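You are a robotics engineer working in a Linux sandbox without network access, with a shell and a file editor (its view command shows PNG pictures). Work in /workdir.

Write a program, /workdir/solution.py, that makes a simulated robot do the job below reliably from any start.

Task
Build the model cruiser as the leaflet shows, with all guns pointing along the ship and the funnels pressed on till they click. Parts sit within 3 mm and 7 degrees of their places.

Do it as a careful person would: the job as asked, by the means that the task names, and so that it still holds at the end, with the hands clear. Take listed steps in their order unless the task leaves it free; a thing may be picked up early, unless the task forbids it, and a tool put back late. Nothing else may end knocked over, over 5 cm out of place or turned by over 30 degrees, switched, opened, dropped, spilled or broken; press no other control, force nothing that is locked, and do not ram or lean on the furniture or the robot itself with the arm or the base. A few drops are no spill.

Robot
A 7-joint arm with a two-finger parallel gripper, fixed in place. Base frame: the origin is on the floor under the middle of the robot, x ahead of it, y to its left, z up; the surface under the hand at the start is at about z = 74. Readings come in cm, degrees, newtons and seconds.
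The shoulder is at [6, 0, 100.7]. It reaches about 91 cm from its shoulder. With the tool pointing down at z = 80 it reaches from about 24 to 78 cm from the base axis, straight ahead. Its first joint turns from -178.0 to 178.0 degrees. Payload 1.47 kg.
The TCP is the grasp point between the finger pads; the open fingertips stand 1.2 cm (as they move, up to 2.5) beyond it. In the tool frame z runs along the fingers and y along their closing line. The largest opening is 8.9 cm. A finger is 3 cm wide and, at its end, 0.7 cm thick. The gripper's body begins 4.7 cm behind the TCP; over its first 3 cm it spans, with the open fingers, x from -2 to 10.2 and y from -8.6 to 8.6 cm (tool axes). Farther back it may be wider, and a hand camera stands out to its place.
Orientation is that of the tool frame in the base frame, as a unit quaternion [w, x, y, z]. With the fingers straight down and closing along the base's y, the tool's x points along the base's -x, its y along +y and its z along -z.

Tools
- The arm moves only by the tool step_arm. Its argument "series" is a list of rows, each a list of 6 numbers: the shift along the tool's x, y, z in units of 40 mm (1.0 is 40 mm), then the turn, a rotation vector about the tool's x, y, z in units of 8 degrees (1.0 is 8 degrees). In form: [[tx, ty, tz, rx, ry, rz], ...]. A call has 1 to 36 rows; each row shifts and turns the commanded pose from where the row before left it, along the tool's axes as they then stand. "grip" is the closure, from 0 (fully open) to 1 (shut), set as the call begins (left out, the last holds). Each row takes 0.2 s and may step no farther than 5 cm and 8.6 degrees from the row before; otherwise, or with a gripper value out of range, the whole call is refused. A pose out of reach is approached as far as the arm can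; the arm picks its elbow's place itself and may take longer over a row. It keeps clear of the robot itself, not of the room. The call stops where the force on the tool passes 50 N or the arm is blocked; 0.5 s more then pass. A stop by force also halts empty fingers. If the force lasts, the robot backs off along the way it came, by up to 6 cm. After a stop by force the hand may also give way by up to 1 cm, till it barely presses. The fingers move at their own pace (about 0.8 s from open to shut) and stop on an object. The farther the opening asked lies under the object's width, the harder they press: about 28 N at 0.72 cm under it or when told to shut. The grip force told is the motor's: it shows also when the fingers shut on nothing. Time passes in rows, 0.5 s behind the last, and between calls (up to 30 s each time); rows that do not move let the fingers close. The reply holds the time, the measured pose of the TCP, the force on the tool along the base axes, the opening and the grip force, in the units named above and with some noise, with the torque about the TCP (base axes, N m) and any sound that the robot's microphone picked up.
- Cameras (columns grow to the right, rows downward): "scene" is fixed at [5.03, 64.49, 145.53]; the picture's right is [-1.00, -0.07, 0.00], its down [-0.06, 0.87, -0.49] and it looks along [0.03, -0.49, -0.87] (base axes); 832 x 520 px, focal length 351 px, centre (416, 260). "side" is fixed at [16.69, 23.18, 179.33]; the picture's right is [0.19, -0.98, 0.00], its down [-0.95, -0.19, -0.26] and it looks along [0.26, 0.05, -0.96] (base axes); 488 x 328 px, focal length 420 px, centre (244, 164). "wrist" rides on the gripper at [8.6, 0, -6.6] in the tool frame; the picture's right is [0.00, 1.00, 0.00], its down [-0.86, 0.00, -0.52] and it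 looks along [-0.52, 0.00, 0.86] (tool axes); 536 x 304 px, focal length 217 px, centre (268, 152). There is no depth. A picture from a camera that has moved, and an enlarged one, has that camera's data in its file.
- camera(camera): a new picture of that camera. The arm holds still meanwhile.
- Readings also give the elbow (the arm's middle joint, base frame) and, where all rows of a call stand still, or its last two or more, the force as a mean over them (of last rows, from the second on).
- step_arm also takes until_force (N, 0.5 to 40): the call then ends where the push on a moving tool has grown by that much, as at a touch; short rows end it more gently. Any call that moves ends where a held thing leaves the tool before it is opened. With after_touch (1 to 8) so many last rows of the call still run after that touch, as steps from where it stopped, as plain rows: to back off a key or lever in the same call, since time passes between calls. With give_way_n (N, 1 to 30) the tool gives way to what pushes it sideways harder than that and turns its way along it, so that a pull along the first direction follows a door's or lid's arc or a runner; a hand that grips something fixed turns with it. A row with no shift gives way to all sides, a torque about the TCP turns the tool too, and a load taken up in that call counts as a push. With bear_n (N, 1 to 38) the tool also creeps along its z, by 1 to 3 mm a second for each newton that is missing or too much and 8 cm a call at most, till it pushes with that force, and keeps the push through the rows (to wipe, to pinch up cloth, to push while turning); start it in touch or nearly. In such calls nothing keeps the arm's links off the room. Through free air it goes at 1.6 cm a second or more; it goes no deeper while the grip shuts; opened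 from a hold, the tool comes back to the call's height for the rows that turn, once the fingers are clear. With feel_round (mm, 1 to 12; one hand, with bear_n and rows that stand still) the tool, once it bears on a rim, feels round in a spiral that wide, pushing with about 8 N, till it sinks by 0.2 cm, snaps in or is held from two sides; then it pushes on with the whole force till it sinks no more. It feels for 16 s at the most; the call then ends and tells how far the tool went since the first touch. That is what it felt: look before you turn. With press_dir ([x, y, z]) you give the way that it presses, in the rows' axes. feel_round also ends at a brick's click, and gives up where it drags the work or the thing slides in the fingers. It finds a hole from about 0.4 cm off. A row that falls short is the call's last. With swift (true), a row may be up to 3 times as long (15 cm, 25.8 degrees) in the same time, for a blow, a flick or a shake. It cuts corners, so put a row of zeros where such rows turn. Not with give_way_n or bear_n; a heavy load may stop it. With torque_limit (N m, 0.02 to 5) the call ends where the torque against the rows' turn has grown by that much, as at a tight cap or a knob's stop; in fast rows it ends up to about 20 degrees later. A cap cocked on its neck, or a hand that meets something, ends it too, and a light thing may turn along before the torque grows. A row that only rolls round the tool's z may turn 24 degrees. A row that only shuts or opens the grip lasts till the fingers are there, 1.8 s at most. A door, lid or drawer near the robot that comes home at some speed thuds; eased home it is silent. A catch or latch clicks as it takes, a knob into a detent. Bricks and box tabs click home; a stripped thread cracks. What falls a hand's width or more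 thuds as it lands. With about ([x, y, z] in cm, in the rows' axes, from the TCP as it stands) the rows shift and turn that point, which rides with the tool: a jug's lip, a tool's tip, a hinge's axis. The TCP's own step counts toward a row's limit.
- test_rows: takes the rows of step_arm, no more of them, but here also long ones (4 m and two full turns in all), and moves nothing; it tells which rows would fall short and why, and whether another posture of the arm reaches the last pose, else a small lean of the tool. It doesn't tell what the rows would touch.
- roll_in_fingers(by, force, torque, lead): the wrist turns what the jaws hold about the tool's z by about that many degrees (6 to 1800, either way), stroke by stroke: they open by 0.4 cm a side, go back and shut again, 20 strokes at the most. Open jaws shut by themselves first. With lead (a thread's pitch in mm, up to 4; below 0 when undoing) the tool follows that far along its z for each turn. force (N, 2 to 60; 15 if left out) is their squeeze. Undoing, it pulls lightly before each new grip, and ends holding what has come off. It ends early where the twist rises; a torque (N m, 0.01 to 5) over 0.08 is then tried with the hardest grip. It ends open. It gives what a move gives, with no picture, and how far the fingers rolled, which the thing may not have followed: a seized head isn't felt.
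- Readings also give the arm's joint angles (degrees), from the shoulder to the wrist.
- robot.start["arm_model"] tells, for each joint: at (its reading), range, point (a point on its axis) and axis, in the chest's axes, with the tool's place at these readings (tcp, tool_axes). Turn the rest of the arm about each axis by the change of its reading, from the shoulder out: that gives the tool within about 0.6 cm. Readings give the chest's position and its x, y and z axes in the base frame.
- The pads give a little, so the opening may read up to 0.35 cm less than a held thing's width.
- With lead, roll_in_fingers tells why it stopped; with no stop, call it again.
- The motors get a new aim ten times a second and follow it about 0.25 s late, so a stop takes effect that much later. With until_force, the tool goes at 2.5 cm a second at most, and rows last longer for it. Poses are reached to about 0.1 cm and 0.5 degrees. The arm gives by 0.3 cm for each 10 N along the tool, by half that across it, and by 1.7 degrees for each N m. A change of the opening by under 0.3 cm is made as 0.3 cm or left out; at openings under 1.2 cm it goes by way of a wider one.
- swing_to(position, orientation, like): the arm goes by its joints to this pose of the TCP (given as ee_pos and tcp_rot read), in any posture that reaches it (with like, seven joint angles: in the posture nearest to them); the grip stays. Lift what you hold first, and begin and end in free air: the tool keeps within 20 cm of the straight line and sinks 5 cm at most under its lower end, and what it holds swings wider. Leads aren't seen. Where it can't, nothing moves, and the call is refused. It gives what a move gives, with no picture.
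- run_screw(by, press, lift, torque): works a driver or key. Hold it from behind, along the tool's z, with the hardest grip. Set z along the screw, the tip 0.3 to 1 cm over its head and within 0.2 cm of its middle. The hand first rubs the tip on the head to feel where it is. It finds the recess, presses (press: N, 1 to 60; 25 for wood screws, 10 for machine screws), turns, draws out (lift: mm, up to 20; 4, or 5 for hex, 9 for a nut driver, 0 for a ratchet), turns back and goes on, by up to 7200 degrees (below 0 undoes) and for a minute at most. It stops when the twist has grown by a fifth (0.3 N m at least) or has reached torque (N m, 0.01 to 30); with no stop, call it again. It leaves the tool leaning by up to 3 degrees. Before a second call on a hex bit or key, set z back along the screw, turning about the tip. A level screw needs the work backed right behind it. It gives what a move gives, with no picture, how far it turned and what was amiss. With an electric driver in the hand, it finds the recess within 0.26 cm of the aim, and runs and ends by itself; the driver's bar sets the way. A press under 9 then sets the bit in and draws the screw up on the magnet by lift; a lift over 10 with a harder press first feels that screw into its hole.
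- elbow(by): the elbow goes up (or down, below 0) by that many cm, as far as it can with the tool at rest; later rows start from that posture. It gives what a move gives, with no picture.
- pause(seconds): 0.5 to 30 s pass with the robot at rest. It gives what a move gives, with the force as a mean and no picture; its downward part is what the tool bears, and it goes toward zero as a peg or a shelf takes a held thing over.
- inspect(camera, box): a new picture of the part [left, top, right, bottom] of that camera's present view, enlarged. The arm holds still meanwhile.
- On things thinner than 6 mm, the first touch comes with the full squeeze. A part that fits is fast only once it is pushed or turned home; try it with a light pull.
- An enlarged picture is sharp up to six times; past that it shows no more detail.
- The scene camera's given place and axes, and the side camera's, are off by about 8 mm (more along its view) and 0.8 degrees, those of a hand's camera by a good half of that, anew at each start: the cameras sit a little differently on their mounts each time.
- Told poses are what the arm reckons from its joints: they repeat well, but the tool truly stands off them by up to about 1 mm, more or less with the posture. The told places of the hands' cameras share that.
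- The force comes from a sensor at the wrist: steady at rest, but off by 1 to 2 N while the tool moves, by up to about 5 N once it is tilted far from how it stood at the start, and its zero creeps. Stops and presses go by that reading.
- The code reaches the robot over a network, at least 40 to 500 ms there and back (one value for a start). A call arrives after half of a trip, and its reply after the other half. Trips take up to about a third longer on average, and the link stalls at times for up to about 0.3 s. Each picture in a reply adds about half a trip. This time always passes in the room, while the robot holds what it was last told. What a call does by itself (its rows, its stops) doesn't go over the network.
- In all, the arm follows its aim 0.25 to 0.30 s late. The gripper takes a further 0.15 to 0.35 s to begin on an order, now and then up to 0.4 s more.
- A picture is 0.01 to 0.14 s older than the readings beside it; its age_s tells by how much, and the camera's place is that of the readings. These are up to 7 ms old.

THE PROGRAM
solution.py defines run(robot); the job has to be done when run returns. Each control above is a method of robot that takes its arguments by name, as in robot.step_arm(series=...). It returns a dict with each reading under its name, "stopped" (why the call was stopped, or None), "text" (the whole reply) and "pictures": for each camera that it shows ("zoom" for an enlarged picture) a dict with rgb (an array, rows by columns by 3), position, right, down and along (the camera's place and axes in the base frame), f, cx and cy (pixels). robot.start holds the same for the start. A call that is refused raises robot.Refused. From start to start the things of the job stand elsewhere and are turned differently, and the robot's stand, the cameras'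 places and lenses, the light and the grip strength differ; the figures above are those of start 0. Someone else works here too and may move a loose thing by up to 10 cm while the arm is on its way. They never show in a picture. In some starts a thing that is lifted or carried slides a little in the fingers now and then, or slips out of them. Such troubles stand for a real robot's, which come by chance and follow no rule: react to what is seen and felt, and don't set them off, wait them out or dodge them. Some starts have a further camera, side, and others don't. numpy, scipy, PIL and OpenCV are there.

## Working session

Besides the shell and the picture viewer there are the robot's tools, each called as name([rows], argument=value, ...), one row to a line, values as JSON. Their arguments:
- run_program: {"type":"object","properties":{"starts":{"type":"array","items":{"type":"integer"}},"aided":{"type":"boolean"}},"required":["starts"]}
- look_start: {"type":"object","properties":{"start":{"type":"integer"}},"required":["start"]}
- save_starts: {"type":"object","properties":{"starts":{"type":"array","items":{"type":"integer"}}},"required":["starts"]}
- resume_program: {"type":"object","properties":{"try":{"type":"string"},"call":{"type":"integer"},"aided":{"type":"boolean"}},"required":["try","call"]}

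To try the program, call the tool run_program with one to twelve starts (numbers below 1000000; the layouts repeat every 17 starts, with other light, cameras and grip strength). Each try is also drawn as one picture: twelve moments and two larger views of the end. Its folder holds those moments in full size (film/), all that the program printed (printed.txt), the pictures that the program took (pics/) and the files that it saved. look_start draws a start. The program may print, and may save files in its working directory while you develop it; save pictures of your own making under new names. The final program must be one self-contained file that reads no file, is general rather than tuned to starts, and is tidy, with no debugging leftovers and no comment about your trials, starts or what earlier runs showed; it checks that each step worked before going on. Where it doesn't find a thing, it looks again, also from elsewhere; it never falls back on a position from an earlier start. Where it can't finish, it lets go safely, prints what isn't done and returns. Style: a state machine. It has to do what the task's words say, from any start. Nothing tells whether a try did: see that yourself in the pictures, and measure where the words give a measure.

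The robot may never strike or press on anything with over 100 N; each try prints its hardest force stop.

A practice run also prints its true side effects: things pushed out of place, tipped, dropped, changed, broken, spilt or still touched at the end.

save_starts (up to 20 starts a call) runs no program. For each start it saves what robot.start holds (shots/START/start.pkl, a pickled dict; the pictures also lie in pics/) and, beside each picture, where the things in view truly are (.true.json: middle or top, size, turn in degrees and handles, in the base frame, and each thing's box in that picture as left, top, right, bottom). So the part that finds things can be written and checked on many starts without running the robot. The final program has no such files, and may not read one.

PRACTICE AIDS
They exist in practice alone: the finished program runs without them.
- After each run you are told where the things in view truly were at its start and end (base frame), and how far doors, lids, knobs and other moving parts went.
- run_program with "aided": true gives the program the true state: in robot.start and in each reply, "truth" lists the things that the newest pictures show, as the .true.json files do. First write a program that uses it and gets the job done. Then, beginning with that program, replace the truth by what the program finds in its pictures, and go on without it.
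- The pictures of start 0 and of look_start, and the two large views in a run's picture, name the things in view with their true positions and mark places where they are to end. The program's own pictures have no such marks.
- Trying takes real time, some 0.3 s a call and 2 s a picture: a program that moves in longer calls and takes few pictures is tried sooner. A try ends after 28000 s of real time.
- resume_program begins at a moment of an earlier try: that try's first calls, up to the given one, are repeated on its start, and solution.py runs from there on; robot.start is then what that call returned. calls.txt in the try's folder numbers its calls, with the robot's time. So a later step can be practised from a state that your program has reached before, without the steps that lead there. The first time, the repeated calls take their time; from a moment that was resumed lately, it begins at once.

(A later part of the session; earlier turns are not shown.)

```bash
cd /workdir && dev/st 032 && ls runs 2>/dev/null | tail; ls; wc -l dev/*.py
```

```text
== 032_start68 cpu  116.5 The cruiser is built.
search c261 d28
== 032_start69 cpu  496.4 Not done: deckhouse; bridge; wheelhouse; fore funnel; middle funnel; aft funnel; fore mast; fore lookout tub
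search c270 d29
DROPPED deckhouse GRASP [42.23 51.91 76.47] 
search c282 d30
MISSED [-0.53 -0.05 0.59]
search c311 d32
GONE deckhouse [42.6 52.39 75.3 ]
MISSED [-0.38 -0.03 0.51]
search c325 d33
GONE deckhouse [43.02 52.91 75.32]
MISSED [-0.31 -0.03 0.66]
search c339 d34
GONE deckhouse [43.34 53.41 75.31]
MISSED [-0.25 0.04 0.55]
search c353 d35
MISSED [-0.3 -0.01 0.6 ]
search c367 d36
GONE deckhouse [43.74 54.44 75.3 ]
DROPPED deckhouse GRASP [44.12 55.06 77.42] 
search c379 d37
DROPPED deckhouse GRASP [44.01 55.29 76.5 ] 
search c415 d42
DROPPED deckhouse GRASP [44.24 55.55 77.2 ] 
search c451 d47
SLID deckhouse [-0.66 -0.18 1.23 -1.78 28.86 -0.61]
SLID deckhouse [-0.17 0.06 0.45 0.79 0.07 0.41]
search c509 d54
search c512 d55
DROPPED deckhouse GRASP [44.16 55.84 76.53] 
search c539 d57
DROPPED deckhouse GRASP [44.04 55.82 76.92] 
search c576 d62
DROPPED deckhouse GRASP [44.03 55.83 76.62] 
search c614 d67
GIVEN UP deckhouse
PLAN mast cost 2.8 [59.89 31.22 80.51] True seen 0.499 0.857 check BAD check BAD
WRONG fore mast
search c673 d76
search c682 d77
      3 NO ROUTE True
SLID mast [-0.67 -0.1 -0.49 -0.02 3.57 1.48]
SLID mast [ 1.02 0.01 0.4 0.03 -2.2 0.34]
WRONG fore mast
search c775 d90
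NO PLAN fore mast 2
search c795 d92
NO PLAN fore mast 2
search c814 d94
PLAN mast cost 31.9 [39.62 75.06 81.77] False seen 0.829 0.87
MISSED [0.18 0.08 0.35]
search c843 d96
GIVEN UP fore mast
NO PLAN aft mast 2
search c853 d97
PLAN mast cost 20.8 [28.17 67.42 74.39] False seen 0.773 0.798
   landings 4
== 032_start70 cpu  109.8 The cruiser is built.
PLAN small turret cost 10.4 [43.73 73.51 74.81] False seen 0.883 0.937
PLAN twin turret cost 8.4 [80.04 22.73 74.91] False seen 0.847 0.881
SLID twin turret [ 0.05 -0.1 -0.04 1.56 1.13 -4.49]
== 032_start71 cpu  110.6 The cruiser is built.
PLAN funnel cost 3.2 [55.7 57.05 75.24] False seen 0.585 0.895
PLAN funnel cost 8.0 [54.21 29.45 75.26] False seen 0.76 0.919
== 032_start72 cpu  135.6 The cruiser is built.
search c45 d1
== 032_start73 cpu  128.4 The cruiser is built.
PLAN funnel cost 5.2 [52.14 60.45 75.15] False seen 0.044 0.072
search c43 d1
PLAN funnel cost 4.0 [58.16 57.28 75.24] False seen 0.639 0.901
search c60 d2
   landings 1
== 032_start74 cpu  301.3 The cruiser is built.
MISSED [-0.33 0.16 0.67]
search c239 d25
DROPPED deckhouse LOWER [51.96 52.82 82.97] 
search c260 d28
DROPPED deckhouse CARRY [51.93 52.77 86.61] 
search c299 d33
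MISSED [-0.18 -0.07 0.67]
search c339 d38
DROPPED deckhouse LOWER [51.97 52.83 83.13] 
search c367 d41
MISSED [-0.1 -0.05 0.72]
search c407 d46
DROPPED deckhouse GRASP [51.88 52.78 84.06] 
search c426 d47
MISSED [-0.21 -0.11 0.69]
search c466 d52
DROPPED deckhouse LOWER [51.99 52.72 82.95] 
search c494 d55
DROPPED deckhouse LOWER [52. 52.81 83.01] 
search c541 d62
MISSED [-0.16 -0.2 0.71]
search c581 d67
== 032_start75 cpu  116.6 The cruiser is built.
PLAN funnel cost 4.3 [53.22 61.74 75.22] False seen 0.819 0.949
search c52 d1
031_start65
031_start66
032_start68
032_start69
032_start70
032_start71
032_start72
032_start73
032_start74
032_start75
__pycache__
dev
pics
runs
shots
solution.py
start0
v
   117 dev/arm.py
   187 dev/bench.py
    66 dev/debug.py
     9 dev/dv.py
    43 dev/e1.py
    20 dev/e2.py
    16 dev/e3.py
    32 dev/e4.py
     9 dev/e5.py
     5 dev/ed.py
   223 dev/geom.py
    11 dev/head.py
   723 dev/job.py
    97 dev/kin.py
    49 dev/measure_parts.py
   184 dev/models.py
    11 dev/mont.py
    36 dev/off.py
    18 dev/offsurvey.py
   236 dev/plan.py
    19 dev/remeasure.py
    16 dev/replay.py
   230 dev/survey.py
   228 dev/vis.py
    47 dev/xlib.py
  2632 total
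```

```bash
cd /workdir; cat dev/tl; cat dev/st
```

```text
#!/usr/bin/env python3
# tl run [from] [to]: the story of a run in short
import sys,re
L=open(f'/workdir/runs/{sys.argv[1]}/log.txt').read().split('\n'); out=[]; prev=''
for l in L:
    l=l[7:]
    if re.match('TROUBLE|DROPPED|GIVEN|MISSED|WRONG|GONE|NO |NOT |REFUSED|FOUND|SLID',l): out.append(l[:90])
    elif l.startswith('PLAN'): out.append(re.sub(r' w .* at ',' ',l)[:80])
    elif l.startswith('STATE SEARCH'): out.append('search c'+l.split()[-1])
    elif l.startswith('   dump') and prev.startswith('search'): out[-1]+=' d'+l.split()[-1]
    elif l.startswith('   found') and any('TROUBLE' in o for o in out): out[-1]+=' FOUND'+cand
    elif l.startswith('SEEN'): out[-1]+=' seen '+' '.join(l.split()[1:3])
    elif l.startswith('CHECK') and out and out[-1].startswith('PLAN'): out[-1]+=' check '+('ok' if ' True ' in l else 'BAD')
    elif l.startswith('  cand'): cand=l[6:]
    prev=out[-1] if out and l.startswith('STATE SEARCH') else prev if l.startswith('   .') or l.startswith('NO') else ''
a=next((i for i,o in enumerate(out) if o.startswith('TROUBLE')),0)
lo=int(sys.argv[2]) if len(sys.argv)>2 else 0; hi=int(sys.argv[3]) if len(sys.argv)>3 else 10**6
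print('\n'.join(re.sub(' +',' ',o) for o in out[a:][lo:hi])); print(len(out)-a)
#!/bin/bash
# st run: troubles of each start in short
for d in /workdir/runs/$1*; do echo "== $(basename $d) cpu $(tail -1 $d/log.txt | cut -c1-6) $(tail -1 $d/printed.txt)"; /workdir/dev/tl $(basename $d) | grep -v 'True seen [0-9. ]*\( check ok\)*$' | sed 's/\( check ok\)\{2,\}/ OK*/g' | head -n -1 | uniq -c | sed 's/^ *1 //' | cut -c1-130
awk '/DOWN/{d++} /STATE RELEASE/{r++} END{if(d>r) print "   landings", d-r}' $d/log.txt; done
```

```bash
cd /workdir && cat dev/plan.py
```

```text
# ---------------------------------------------------------------- choosing a grasp

# How a thing gets to a goal: the grip's width, the opening to come with, and the thing's pose in the hand.
Plan = collections.namedtuple('Plan', 'cost thing width opening pick in_hand goal rough')

BACK = 5.0  # the hand comes and goes this far along its fingers
HOVER = 1.6  # above what a part goes onto
LET_GO = 0.8  # how much wider than the part the fingers open
SPARES = (1.7, 0.9)  # how much wider they come to it
STEEPEST = 63.0
PAD_SPOTS = np.stack(np.meshgrid(np.arange(-2.4, 2.5, 0.2), np.arange(-0.5, 3.0, 0.05)), -1).reshape(-1, 2)


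def lift_of(kind):
    return max(3.5, kind.lead + 0.8)


def backed(tool, by=BACK):
    return tool @ pose((0, 0, -by))


def comings_and_goings(tools, rise):
    """Tool poses as they are, then raised, then backed off."""
    return np.array([tools, pose(rise * UP) @ tools, backed(tools)])


def eased(bench, tools, pivots, rise, most):
    """For each tool pose, its cost and a small sideways roll about its pivot that helps the arm to reach it."""
    def costs_of(poses):
        arm = Posture(comings_and_goings(poses, rise))
        lean = arm.lean[:len(poses)]
        costs = arm.strain.reshape(3, -1).max(0) + (lean / 32) ** 2 + lean / 60
        return np.where(lean < STEEPEST, costs, np.inf), arm.stretch.reshape(3, -1).max(0)

    rolls = np.tile(np.eye(4), (len(tools), 1, 1))
    costs, stretch = costs_of(tools)
    far = np.flatnonzero((stretch > FULL_STRETCH - 0.5) & (stretch < FULL_STRETCH + 0.5 * most))
    for share in (-1, -0.5, 0.5, 1) if len(far) else ():
        roll = np.tile(np.eye(4), (len(far), 1, 1))
        roll[:, :3, :3] = Rotation.from_rotvec(unit(np.cross(UP, tools[far, :3, 1])) * share * most * DEG).as_matrix()
        roll[:, :3, 3] = pivots[far] - np.einsum('nij,nj->ni', roll[:, :3, :3], pivots[far])
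        trial = costs_of(roll @ tools[far])[0] + 1 + 3 * abs(share)
        better = trial < costs[far]
        costs[far[better]], rolls[far[better]] = trial[better], roll[better]
    able = np.isfinite(costs)
    if able.any():
        costs[able] += np.where(bench.arm_clear((rolls @ tools)[able]), 0, np.inf)
    return costs, rolls


def pad_placings(grip, grasp, floors):
    """(cost, grasp) for a few ways to lay the pads on a part; floors are planes, in its frame, to keep above."""
    tip, length, rotation = fingertip(grip.width), grip.span[1] - grip.span[0], grasp[:3, :3]
    middles, upright = np.c_[PAD_SPOTS[:, 0], 0 * PAD_SPOTS[:, 0], tip - PAD_SPOTS[:, 1]], grip.frame[:3, 2] @ rotation
    line = middles[:, None] + np.linspace(-0.48, 0.48, 25)[:, None] * length * upright
    across, along = grip.skew * np.abs(upright[::-2])
    touching = ((np.abs(line[..., 0]) < PAD_HALF - 0.12 - across)
                & (line[..., 2] < tip - 0.06 - along) & (line[..., 2] > tip - 3.4))
    contact = touching.mean(1) * length
    off_middle = np.abs((line[..., 0] * touching).sum(1)) / touching.sum(1).clip(1)
    costs = np.where(contact < 0.35, np.inf, 5 * (1 - contact / min(0.85 * length, 2.0)).clip(0) ** 2)
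    costs += 0.4 * off_middle ** 2 + 0.15 * PAD_SPOTS[:, 1]
    corners = np.array([(x, y * (grip.width / 2 + 1.3), tip) for x in (-PAD_HALF, PAD_HALF) for y in (-1, 1)])
    for plane in np.array(floors) @ grasp:
        height = plane[3] + (corners @ plane[:3]).min() - middles @ plane[:3]
        costs += np.where(height < 0.02, np.inf, 25 * (0.34 - height).clip(0) ** 2 + 6 * (height < 0.1))
    bands = np.digitize(PAD_SPOTS[:, 0], (-1.1, -0.7, -0.3, 0.3, 0.7, 1.1))
    best = sorted((np.argmin(np.where(bands == band, costs, np.inf)) for band in range(7)), key=costs.__getitem__)
    return [(costs[k], grasp @ pose(-middles[k])) for k in best if np.isfinite(costs[k])]


def tightness(bench, part, tool, width, opening, rise):
    """The cost of the room round a hand that comes to a part or leaves it, and that holds it up by rise."""
    whole, load = bench.plus(part), (part.shape, inv(tool) @ part.place)
    if (not np.isfinite(Posture(comings_and_goings(tool, rise)).strain).all()
            or any(whole.clearance(backed(tool, by), opening, None, 0.08) < 0.08 for by in (0, 1.5, 3, BACK))
            or any(bench.clearance(shifted(tool, up * UP), width, None, 0.08) < 0.08 for up in (0, rise / 2))
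            or bench.clearance(shifted(tool, rise * UP), width, load, 0.2) < 0.2):
        return np.inf
    return 3 * (1 - bench.clearance(shifted(tool, 0.5 * UP), opening, None, 0.75) / 0.75) ** 2


def rough_grips(thing):
    """Grips from all sides on a thing as it lies; it may turn as the fingers close."""
    grips = []
    for way in range(0, 180, 8):
        x, y, z = apply(flat(0, 0, 0, -way) @ as_it_lies(thing), thing.shape.cloud).T
        ends = x < x.min() + 0.1, x > x.max() - 0.1
        sides, width = [y[end].mean() for end in ends], np.ptp(x)
        middle = turn(UP, way)[:2, :2] @ (x.min() + width / 2, np.mean(sides))
        if width < WIDEST - 0.9:
            grips.append(Grip(way, middle, width, (0, min(z[end].max() for end in ends)), 6 * np.ptp(sides) / width,
                              min(np.ptp(sides) / 2, 0.7), inv(as_it_lies(thing))))
    return grips


def plan_move(bench, thing, goals, most=np.inf, rough=False):
    """The cheapest plan, if one costs less than most, that takes a thing to one of the goals (cost, pose)."""
    kind, bench, grasps = thing.kind, bench.without(thing), []
    for grip, flip in itertools.product(rough_grips(thing) if rough else kind.grips, (-90, 90)):
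        level = grip.frame @ flat(*grip.middle, np.mean(grip.span), grip.heading + flip) @ np.diag([-1.0, 1, -1, 1])
        if abs((thing.place @ level)[2, 1]) < 0.45:
            pitched = [level @ nudge((0, 0, 0, 0, pitch, 0)) for pitch in np.arange(-180, 180, 2.5 if rough else 7.5)]
            grasps += [(grip, grasp) for grasp in pitched if (thing.place @ grasp)[2, 2] < -math.cos(STEEPEST * DEG)]
    if not grasps or not goals:
        return None
    tools = np.array([backed(grasp, 2.0) for _, grasp in grasps])
    anchors = apply(thing.place, [grasp[:3, 3] for _, grasp in grasps])
    pick_costs, pick_rolls = eased(bench, thing.place @ tools, anchors, lift_of(kind), 10.0)
    pick_costs += [grip.cost + 1.5 * sum(np.abs(grasp[:3, :3] - other).max() < 0.3 for other in thing.shunned)
                   for grip, grasp in grasps]
    pairs = np.array(list(itertools.product(np.flatnonzero(np.isfinite(pick_costs)), range(len(goals))))).reshape(-1, 2)
    if not len(pairs):
        return None
    places = np.array([place for _, place in goals])[pairs[:, 1]]
    costs, rolls = eased(bench, places @ tools[pairs[:, 0]], places[:, :3, 3], kind.lead + HOVER, 5.0)
    costs += [pick_costs[g] + goals[k][0] for g, k in pairs]

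    known, best = {}, None

    def room(place, tool, width, opening, rise):
        key = (np.round(tool, 2) + 0.0).tobytes(), opening
        if key not in known:
            known[key] = tightness(bench, Thing(kind, place), tool, width, opening, rise)
        return known[key]

    @functools.lru_cache(None)
    def placings(g, *floors):
        under = (pick_rolls[g] @ thing.place)[2] - (0, 0, 0, lowest(kind.shape, thing.place))
        return pad_placings(*grasps[g], (under,) + floors)

    @functools.lru_cache(None)
    def gets_at(g):
        width, start = grasps[g][0].width, pick_rolls[g] @ thing.place
        return any(room(thing.place, start @ laid, width, min(width + SPARES[-1], WIDEST), lift_of(kind)) < np.inf
                   for _, laid in placings(g))

    for n in np.argsort(costs):
        if costs[n] >= most or len(known) > 6000:
            break
        g, goal = pairs[n, 0], rolls[n] @ places[n]
        grip, start = grasps[g][0], pick_rolls[g] @ thing.place
        level = places[n, 2, 3] if places[n, 2, 3] > TABLE + DECK - 0.5 and kind is not TUB else TABLE
        for cost, laid in placings(g, tuple((goal[2] - (0, 0, 0, level)).round(3))) if gets_at(g) else ():
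            cost += costs[n]
            if cost < most:
                cost += room(goal, goal @ laid, grip.width, grip.width + LET_GO, kind.lead + HOVER)
            for spare in SPARES if cost < most else ():
                opening = min(grip.width + spare, WIDEST)
                total = cost + 0.4 * (SPARES[0] - spare) + room(thing.place, start @ laid, grip.width, opening, lift_of(kind))
                if total < most and gap_between(hand(grip.width + 0.35), laid, kind.shape, np.eye(4), 0.05) >= 0.05:
                    most, best = total - 0.05, Plan(total, thing, grip.width, opening, start @ laid, inv(laid), goal, rough)
    return best


def plan_release(bench, kind, in_hand, width, goals):
    """The best of the goals (cost, pose) for a part that is in the hand already, or None."""
    places = np.array([place for _, place in goals]).reshape(-1, 4, 4)
    costs, rolls = eased(bench, places @ inv(in_hand), places[:, :3, 3], kind.lead + HOVER, 5.0)
    costs += [cost for cost, _ in goals]
    best, most = None, np.inf
    for n in np.argsort(costs)[:200]:
        if costs[n] < most:
            there = Thing(kind, rolls[n] @ places[n])
            cost = costs[n] + tightness(bench, there, there.place @ inv(in_hand), width, width + LET_GO, kind.lead + HOVER)
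            if cost < most:
                best, most = there.place, cost - 0.05
    return best


def in_all_turns(kind, goals):
    """Goals (cost, pose) for a kind of part, each in all the turns in which the part looks the same."""
    return [(cost, place @ flat(0, 0, 0, 360 * k / kind.folds)) for cost, place in goals for k in range(kind.folds)]


def free_frames(bench, thing, spots):
    """For a few handy places on the mat, the (cost, level frame) of each turn in which the thing has room there."""
    def distances(clouds):
        return spatial.cKDTree(np.concatenate(clouds)[:, :2]).query(points)[0]

    outline, yaws = apply(rests(thing.kind)[0], thing.shape.cloud)[:, :2], np.arange(0, 360, 30)
    outline = outline[np.unique((outline / 1.2).round(), axis=0, return_index=True)[1]]
    points = spots[:, None, None, :2] + np.array([outline @ turn(UP, yaw)[:2, :2].T for yaw in yaws])
    clouds = {t: apply(t.place, t.shape.cloud) for t in bench.without(thing).things if t.kind.name != 'obstacle'}
    gaps = distances(list(clouds.values())).min(2)
    to_tall = distances([cloud for t, cloud in clouds.items() if t.kind in (HULL, HOLDER, MAST)]).min(2)
    costs = np.where((gaps > 1.5) & (distances([spots]).max(2) < 4), np.maximum(4.5 - gaps, 10 - to_tall).clip(0), np.inf)
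    reach = np.linalg.norm((spots - SHOULDER)[:, :2], axis=1)
    merits = np.abs(reach - 50) / 8 + np.linalg.norm(spots - thing.middle, axis=1) / 50
    merits += (costs.min(1) + np.median(costs.clip(0, 12), axis=1)) / 2
    chosen = []
    for k in np.argsort(merits)[:np.isfinite(merits).sum()]:
        if len(chosen) < 5 and all(np.linalg.norm(spots[k] - spots[other]) > 5 for other in chosen):
            chosen.append(k)
    return [sorted(((cost / 2, flat(*spots[k], yaw)) for cost, yaw in zip(costs[k], yaws) if cost < np.inf),
                   key=lambda stop: stop[0]) for k in chosen]


def stops_for(thing, frames):
    """(cost, pose) of the ways to set a thing down in these frames that leave it no farther from upright."""
    return [(cost + 2 * (1 - rest[2, 2]), frame @ rest) for rest in rests(thing.kind)
            if rest[2, 2] > thing.place[2, 2] - 0.4 and np.abs(rest[2, :3]).max() > 0.99
            for cost, frame in frames[:1 if thing.kind.folds > 2 and abs(rest[2, 2]) > 0.99 else None]]


def can_grip(bench, thing):
    return plan_move(bench, thing, [(0.0, thing.place)])


def plan_detour(bench, thing, spots, goals, most):
    """The first of the fewest moves on the mat after which one, for less than most, takes a thing to a goal."""
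    best, kind, scene = None, thing.kind, bench.without(thing)
    falls = (0,) if as_supplied(thing) else (0, 0.5, 1.0)  # leaning fingers may have to let go of a low part early
    for frames in free_frames(bench, thing, spots) if can_grip(bench, thing) else ():
        stops, ahead = stops_for(thing, frames), goals
        for limit in (most,) if as_supplied(thing) else (most, np.inf, np.inf):
            plans = [plan_move(scene, Thing(kind, place), ahead, limit) for _, place in stops]
            ahead = in_all_turns(kind, [(cost + plan.cost + 8 * fall, shifted(place, fall * UP))
                                        for (cost, place), plan in zip(stops, plans) if plan for fall in falls])
            stops = [stop for stop, plan in zip(stops, plans) if not plan]
            best = plan_move(bench, thing, ahead, best.cost if best else np.inf) or best
            if best:
                break
        if best and (best.cost < 18 or not as_supplied(thing)):
            break
    return best


def plan_aside(bench, thing, spots):
    """A plan that takes a thing to a free place on the mat, with a rough grip if no proper one reaches it."""
    places = free_frames(bench, thing, spots)
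    plans = (plan_move(bench, thing, in_all_turns(thing.kind, stops_for(thing, frames))[::step], rough=rough)
             for rough, step, some in ((False, 1, places), (True, 1 + thing.kind.folds // 12, places[:2])) for frames in some)
    return next(filter(None, plans), None)
```

```bash
cd /workdir && sed -n 1,370p dev/job.py
```

```text
# ---------------------------------------------------------------- the job

State = enum.Enum('State', 'FIND_HULL SURVEY CHOOSE SEARCH STUDY APPROACH GRASP CARRY RETHINK ALIGN FIND_AGAIN '
                           'LOWER PRESS RELEASE CHECK INSPECT FINISH DONE')

SURVEY_POINTS = ((-20, 0), (-20, -20), (2, -20), (24, -20), (24, 0), (2, 0))  # on the table, in the hull's axes
SQUEEZE = 0.8  # how much narrower than a part the fingers are told to close
TOUCH = 5.0  # newtons
PRESSES = (24.0, 31.0, 38.0)  # newtons on a funnel, till it clicks
GIVE = 0.065  # cm that the arm gives for each newton
MOST_TRIES = 16  # of each seat

GRIP_MIDDLE = np.array([0.0, 0.0, 1.7])
FIRMLY_HELD = (0.1, 0.06, 0.08, 0.6, 1.2, 1.5)  # in the tool's axes
SLID = (0.5, 0.06, 0.4, 0.6, 8.0, 2.0)
SEATED = play(0.1, 0.1, 1.5, 4.0)

# Where a part is tried after it has landed on top of what it should go onto: along the line of sight, and across it.
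RETRIES = [(0, 0), (0, 0), (0.14, 0), (-0.14, 0), (0, 0.14), (0, -0.14), (0.27, 0), (-0.27, 0)]


class Dropped(Exception):
    """The part has left the fingers."""


class Load:
    """A part in the fingers. If final, aim is its goal in the frame of its seat; else a pose on the mat."""

    def __init__(self, thing, width, in_hand, aim, final, rough):
        self.thing, self.kind, self.width, self.aim, self.final = thing, thing.kind, width, aim, final
        self.rough = rough  # whether it has to be looked for once it is set down
        self.least_width = 0.3 if rough else width - 0.4
        self.gripped = self.in_hand = in_hand  # as it is known to have been gripped, and as it was last seen
        self.target = None  # where its foot is to end, as last seen
        self.counts = collections.Counter()


def misplacement(kind, place, wanted):
    """How far a part is from a pose, in cm and in degrees."""
    off, middle = inv(wanted) @ place, kind.shape.middle * UP
    twist = 0 if kind.folds > 2 else wrap(heading(off[:, 0]) * kind.folds) / kind.folds
    return np.linalg.norm(apply(off, middle) - middle), math.hypot(twist, angle(off[:3, 2], UP))


def fit_in_hand(bench, kind, gripped, views):
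    """Fits a held part to a near and a wide view. The fit has its pose in the hand, and tells if it has slid."""
    def fit_from(in_hand, spread=SLID, shown=views, reaches=FINE, fitter=Fit):
        fit = bench.fit(Thing(kind, tool @ in_hand), shown, spread, reaches, fitter, tool @ pose(GRIP_MIDDLE))
        fit.in_hand, fit.slid = inv(tool) @ fit.place, spread is SLID
        return fit

    def slides(along_x, along_z, swings):
        return [moved(gripped, GRIP_MIDDLE, (x, 0, z, 0, swing, 0)) for x in along_x for z in along_z for swing in swings]

    def merit(fit):
        """A long swing is unlikely, and so is a slide uphill."""
        before, after = (Thing(kind, tool @ in_hand) for in_hand in (gripped, fit.in_hand))
        swing = np.linalg.norm(six_of(inv(before.place) @ after.place)[3:])
        return (fit.match * min(fit.length / (0.6 * firm.length + 0.01), 1) - swing / 1000
                - 0.15 * (after.middle[2] > before.middle[2] + 0.5))

    tool = views[0].tool
    firm = fit_from(gripped, FIRMLY_HELD, fitter=surest_fit)
    strained = (np.abs(firm.values[:6]) > 2.5 * np.array(FIRMLY_HELD)).any()
    if firm.match > 0.8 and not strained:
        return firm
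    fits = [fit_from(start) for start in slides((-0.8, 0, 0.8), (0, 0.8), [0]) + slides([0], [0], (-15, 15))]
    if max(fit.match for fit in fits + [firm]) < 0.68:
        rough = [fit_from(start, SLID, views[1:], (0.6, 0.35, 0.2))
                 for start in slides(np.arange(-2, 3) * 0.8, np.arange(-1, 3) * 0.8, range(-90, 91, 15))]
        fits += [fit_from(fit.in_hand) for fit in sorted(rough, key=lambda f: -f.score * min(f.length, firm.length))[:5]]
    slid = max(fits, key=merit)
    return slid if merit(slid) > firm.match + (-0.02 if strained else 0.08) else firm


class Builder:
    """The state machine: each state is the method of its name, and returns the next state."""

    def __init__(self, robot):
        self.robot, self.arm, self.bench = robot, Arm(robot), Bench()
        self.wide_view = None  # of the hull and all round it
        self.spots = np.zeros((0, 3))  # places on the mat
        self.seat = self.plan = self.load = None
        self.final = False  # whether the plan ends at the seat, not on the mat
        self.lost_at, self.doubtful = None, []
        self.changed = self.knocked = False  # what may have happened to the ship since it was last looked over
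        self.tries = collections.Counter()
        self.clicked, self.given_up = set(), set()  # names of seats

    def run(self):
        state = State.FIND_HULL
        if RESUME: state = restore(self)  #DEV
        while state is not State.DONE:
            log('STATE', state.name, self.seat.name if self.seat else '', self.robot.calls)  #DEV
            if state is State.CHOOSE: checkpoint(self)  #DEV
            if state is State.CHOOSE and time.process_time() > 1500: state = State.FINISH  #DEV
            try:
                state = getattr(self, state.name.lower())()
            except Dropped:
                log('DROPPED', self.load.kind.name, state.name, self.held().middle, sound(self.arm.text))  #DEV
                self.knocked |= self.over_ship(self.held().middle, 5)
                state, self.load = self.lose(self.held().middle), None
            except self.robot.Refused:
                log('REFUSED')  #DEV
                self.tries['refused'] += 1
                state = State.FINISH if self.tries['refused'] < 3 else State.DONE
        undone = [seat.name for seat in SEATS if not self.is_done(seat)]
        print('Not done: ' + '; '.join(undone) if undone else 'The cruiser is built.')

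    # What the states share

    def built(self):
        """The hull and the parts that are in their seats, by name."""
        return {t.seat.name if t.seat else 'hull': t for t in self.bench.things if t.seat or t.kind is HULL}

    def is_done(self, seat):
        return seat.name in self.built() and (seat.kind is not FUNNEL or seat.name in self.clicked)

    def loose(self, *kinds):
        return [t for t in self.bench.things if t.kind in kinds and not t.seat]

    def over_ship(self, point, margin=0.0):
        return bool((np.abs(apply(inv(self.bench.hull.place), point)[:2]) < HULL.shape.high[:2] + margin).all())

    def missing(self):
        kinds = [seat.kind for seat in SEATS] + [HOLDER]
        for thing in self.bench.things:
            if thing.kind in kinds:
                kinds.remove(thing.kind)
        return kinds

    def lose(self, point, tumbled=True):
        """Begins a search for something that was last known near a point; one view may do if it is likely to stand."""
        self.lost_at, self.tries['search'] = point, int(tumbled)
        return State.SEARCH

    def look_for(self, thing, tumbled=False):
        """Begins a search for a thing that is not where it was thought to be."""
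        self.rise()
        self.bench = self.bench.without(thing)
        return self.lose(thing.middle, tumbled or not as_supplied(thing))

    def miss(self):
        """After a plan that did not get hold of its part: another grasp is favoured, and the surroundings looked at."""
        self.plan.thing.shunned.append(inv(self.plan.in_hand)[:3, :3])
        self.rise()
        return self.lose(self.plan.thing.middle, tumbled=not as_supplied(self.plan.thing))

    def seat_place(self, seat):
        under = [self.seat_place(other) for other in SEATS if other.name == seat.base]
        return (under[0] if under else self.bench.hull.place) @ seat.offset

    def held(self):
        return Thing(self.load.kind, self.arm.pose @ self.load.in_hand)

    def goal(self):
        return self.seat_place(self.seat) @ self.load.aim if self.load.final else self.load.aim

    def height(self):
        return self.held().place[2, 3] - self.load.target[2]

    def check_load(self):
        if self.load and self.arm.opening < self.load.least_width:
            raise Dropped

    def travel(self, goal):
        """Takes the hand and its load to a tool pose; False if it does not get there."""
        if self.arm.out_of_posture(45 if self.load else 30):
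            self.rise()
        return self.take_route(goal)

    def take_route(self, goal):
        arm, load = self.arm, self.load and (self.load.kind.shape, self.load.in_hand)
        route = None if goal is None else self.bench.route(arm.polar(), polar(goal), arm.opening, load)
        if route is None:
            log('NO ROUTE', goal is None)  #DEV
            return False
        if TROUBLE and self.load: route = trouble(self, route)  #DEV
        way = [arm.pose] + route
        arm.follow(route)
        self.check_load()
        if arm.is_at(goal):
            return True
        log('NOT THERE', six_of(inv(arm.pose) @ goal), Posture(goal).joints, arm.force)  #DEV
        if arm.stopped or np.linalg.norm(arm.force) > TOUCH:
            here = int(np.argmin([np.abs(tool - arm.pose).sum() for tool in way]))
            arm.straight(*way[max(here - 2, 0):max(here, 1)][::-1])
            self.knocked = True
            self.check_load()
        return False

    def rise(self):
        """Takes the hand up into free air, and sets the arm's posture right there."""
        high = self.arm.polar()
        high[1:5] = np.clip(high[1], 42, 62), max(high[2], TABLE + (38 if self.load else 32)), 0, 0
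        high[5] = np.clip(high[5], -120, 120)
        self.take_route(from_polar(high))
        if self.arm.pose[2, 3] > TABLE + 27:
            self.arm.straighten()

    def overlook(self, point, distance=41, twist=0, lean=20, width=51):
        """A view of a point from above, square to the hull but for twist; None if the hand cannot get there."""
        twist += wrap(heading(self.bench.hull.place[:, 1]) - heading(point - SHOULDER))
        if self.travel(self.bench.viewpoint(point, distance, twist, lean, self.arm.opening)):
            return self.arm.look(point, width) if width else self.arm.look()
        return None

    def overlook_all(self, twist=0):
        frame = on_table(self.bench.hull)
        views = [self.overlook(apply(frame, (x, y, 0)), twist=twist) for x, y in SURVEY_POINTS]
        return [view for view in views if view]

    def move_ship(self, place):
        change = place @ inv(self.bench.hull.place)
        for thing in self.built().values():
            thing.place = change @ thing.place

    def locate_base(self, seat, views, scene):
        """The pose of what a seat is on, as these near views show it; None if the ship is not as expected."""
        built, point = self.built(), self.seat_place(seat)[:3, 3]
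        ship = scene.fit_together(built.values(), views, pose(point), play(0.15, 0.08, 0.15, 0.3), FINE)
        log('SHIP', ship.match, ship.values)  #DEV
        if ship.match < 0.55:
            return None
        base = Thing(built[seat.base].kind, ship.change @ built[seat.base].place)
        scene = scene.without(built[seat.base])
        if base.kind is MAST:
            fit = scene.fit(base, views, play(0.04, 0.02, 1.5, 0.1), FINE, frame=pose(base.place[:3, 3]))
        else:
            fit = scene.fit(base, views, play(0.04, 0.03, 0.15, 0.1 if base.kind is HULL else 0.7), FINE[2:], frame=pose(point))
        log('BASE', fit.match, fit.values)  #DEV
        if np.linalg.norm(ship.values[:2]) > 0.15 or abs(ship.values[5]) > 0.3:
            self.move_ship(moved(built['hull'].place, point, ship.values[:6] * (1, 1, 0, 0, 0, 1)))
        return fit.place

    def look_at_load(self):
        """Near and wide views of the load and what lies under it, and the load's fit to them."""
        arm, load, held = self.arm, self.load, self.held()
        foot = held.place[:3, 3]
        under = foot - min(np.linalg.norm(self.goal()[:3, 3] + load.kind.lead * UP - foot), 2.5) * UP
        views = [arm.look(foot if load.kind is MAST else (held.middle + foot + under) / 3, 13), arm.look(held.middle, 34)]
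        self.check_load()
        dump('align', self, views)  #DEV
        fit = fit_in_hand(self.bench, load.kind, load.gripped, views)
        log('HELD', load.kind.name, fit.match, fit.values)  #DEV
        if fit.slid: log('SLID', load.kind.name, six_of(shifted(fit.in_hand, -GRIP_MIDDLE) @ inv(shifted(load.gripped, -GRIP_MIDDLE))))  #DEV
        if fit.match > 0.45:
            load.in_hand = fit.in_hand
            load.gripped = fit.in_hand if fit.slid else load.gripped
        return views, fit

    def judge(self, thing, views):
        """Fits a part that was put in its seat. The fit has its place on the ship, and tells if it sits right."""
        seat, kind = thing.seat, thing.kind
        base = self.locate_base(seat, views, self.bench)
        wanted, scene = self.seat_place(seat) if base is None else base @ seat.offset, self.bench.without(thing)
        expected = Thing(kind, wanted)
        fit = scene.fit(expected, views, SEATED, FINE)
        if fit.match < 0.7:
            fit = max(fit, scene.fit(expected, views, ANYHOW, (0.9,) + FINE), key=lambda f: f.match)
        distance, turned = misplacement(kind, fit.place, wanted)
        leaning = kind in (MAST, TUB) and angle((wanted if kind is TUB else fit.place)[:3, 2], UP) > 1.5
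        fit.right, fit.on_ship = fit.match > 0.55 and distance < 0.24 and turned < 4.5 and not leaning, base is not None
        log('CHECK', seat.name, fit.right, fit.match, fit.values, np.array([distance, turned])); keep('check', views[0], [Thing(kind, fit.place)], scene.things)  #DEV
        fit.place = self.seat_place(seat) @ inv(wanted) @ fit.place
        return fit

    def examine(self, thing, twists):
        """The best of up to two judgements of a part from near by, with the hand turned by these twists; or None."""
        arm, fits = self.arm, []
        for twist in twists:
            if len(fits) == 2 or any(fit.right and fit.on_ship for fit in fits):
                break
            if twist is None or self.travel(self.bench.viewpoint(
                    thing.middle, 20, wrap(arm.polar()[5] + twist), 0, arm.opening, thing)):
                views = [arm.look(thing.middle, 3.5 * (thing.shape.radius + 1.2)), arm.look(thing.middle, 34)]
                dump('check', self, views)  #DEV
                fits.append(self.judge(thing, views))
        return max(fits, key=lambda fit: fit.match + 0.1 * fit.right + 0.1 * fit.on_ship, default=None)

    def unseat(self, thing, fit):
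        """Counts a part as loose again, with all that stands on it; as missing if the fit has not found it."""
        log('WRONG', thing.seat.name)  #DEV
        riders = [t for t in self.built().values() if t.seat and t.seat.base == thing.seat.name]
        if any(t.seat and t.seat.name in self.clicked for t in [thing] + riders):
            print('The %s is out of place and cannot be taken off.' % thing.seat.name)
            self.given_up.add(thing.seat.name)
            return
        for rider in riders:
            self.unseat(rider, None)
        thing.seat = None
        if fit and fit.match > 0.6:
            thing.place = fit.place
        elif fit:
            self.look_for(thing)

    def forget_moved(self, views):
        """Takes the loose things off the bench that these views would have to show, but do not."""
        for thing in self.loose(*KINDS):
            showing = [view for view in views if view.shows(apply(thing.place, thing.shape.corners)).all()
                       and self.bench.in_view(thing, view.tool, view.opening) > 0.7]
            if showing and not is_there(self.bench.fit(thing, showing, ANYHOW, (0.4, 0.25, 0.15))):
                log('GONE', thing.kind.name, thing.middle)  #DEV
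                self.bench = self.bench.without(thing)

    def plan_for(self, seat):
        """The next plan toward filling a seat, and whether it ends there."""
        bench, goals, plan = self.bench, in_all_turns(seat.kind, [(0.0, self.seat_place(seat))]), None
        strays = sorted((t for t in self.loose(*KINDS) if is_perched(t)), key=lambda t: -t.middle[2])
        if strays and [t.kind for t in strays] != [seat.kind]:
            plan = next(filter(None, (plan_aside(bench, stray, self.spots) for stray in strays)), None)
            if plan:
                return plan, False
        if seat.name in self.built():
            return plan_move(bench, self.built()[seat.name], goals), True
        parts = [t for t in strays if t.kind is seat.kind] or self.loose(seat.kind)
        for part in parts:
            plan = plan_move(bench, part, goals, plan.cost if plan else np.inf) or plan
        for part in sorted(parts, key=as_supplied, reverse=True) if not plan or plan.cost > 11 else ():
            detour = plan_detour(bench, part, self.spots, goals, plan.cost - 3 if plan else 20)
            if detour:
                return detour, False
        return (plan, True) if plan else (next(filter(None, map(self.clear_way, parts)), None), False)

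    def clear_way(self, part):
        """A plan that takes a part that cannot go to its seat, or a loose part that is near it, to a free place."""
        gaps = {t: gap_between(part.shape, part.place, t.shape, t.place, 6.0)
                for t in self.loose(*KINDS) if t is not part and not t.shoved}
        near = sorted((t for t in gaps if gaps[t] < 6.0), key=lambda t: gaps[t] - t.middle[2])
        for thing in near + [part] if can_grip(self.bench.without(*near), part) else [part] + near:
            plan = plan_aside(self.bench, thing, self.spots)
            if plan:
                thing.shoved = True
                return plan
        return None

    def fetch_early(self):
        """A plan that takes a part to a free place before the growing ship gets in the way of the hand, or None."""
        fixed = self.bench.without(*self.loose(*KINDS))
        for part in self.loose(*KINDS):
            if part.kind.grips and not part.may_wait and not is_perched(part) and self.tries['fetch'] < 20:
                earlier = SEATS[:max(k for k, seat in enumerate(SEATS) if seat.kind is part.kind)]
                grown = fixed.plus(*(Thing(s.kind, self.seat_place(s)) for s in earlier if s.name not in self.built()))
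                now, later = can_grip(fixed, part), can_grip(grown, part)
                if not now or not later or later.cost > now.cost + 1.5:
                    plan = plan_aside(self.bench, part, self.spots)
                    log('FETCH', part.kind.name, now and now.cost, later and later.cost, bool(plan))  #DEV
                    if plan:
                        self.tries['fetch'] += 1
                        return plan
                part.may_wait = True
        return None

    # The states

    def find_hull(self):
        guesses = [find_hull(View(picture, opening=self.arm.opening if name == 'wrist' else None))
                   for name, picture in self.robot.start['pictures'].items()]
        points = [place[:3, 3] - DECK * UP for score, place in sorted(guesses, key=lambda g: -g[0]) if score > 0.3]
        points += [from_polar((bearing, 60, TABLE, 0, 0, 0))[:3, 3] for bearing in (0, 40, 80, -40, -80)]
        for point in points:
            for _ in range(2):
                if not self.travel(self.bench.viewpoint(point, 46, 0, 20)):
                    break
                self.arm.straighten()
                self.wide_view = self.arm.look()
                score, place = find_hull(self.wide_view)
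                if score < 0.48:
                    break
                if np.linalg.norm((place[:3, 3] - point)[:2]) < 8:
```

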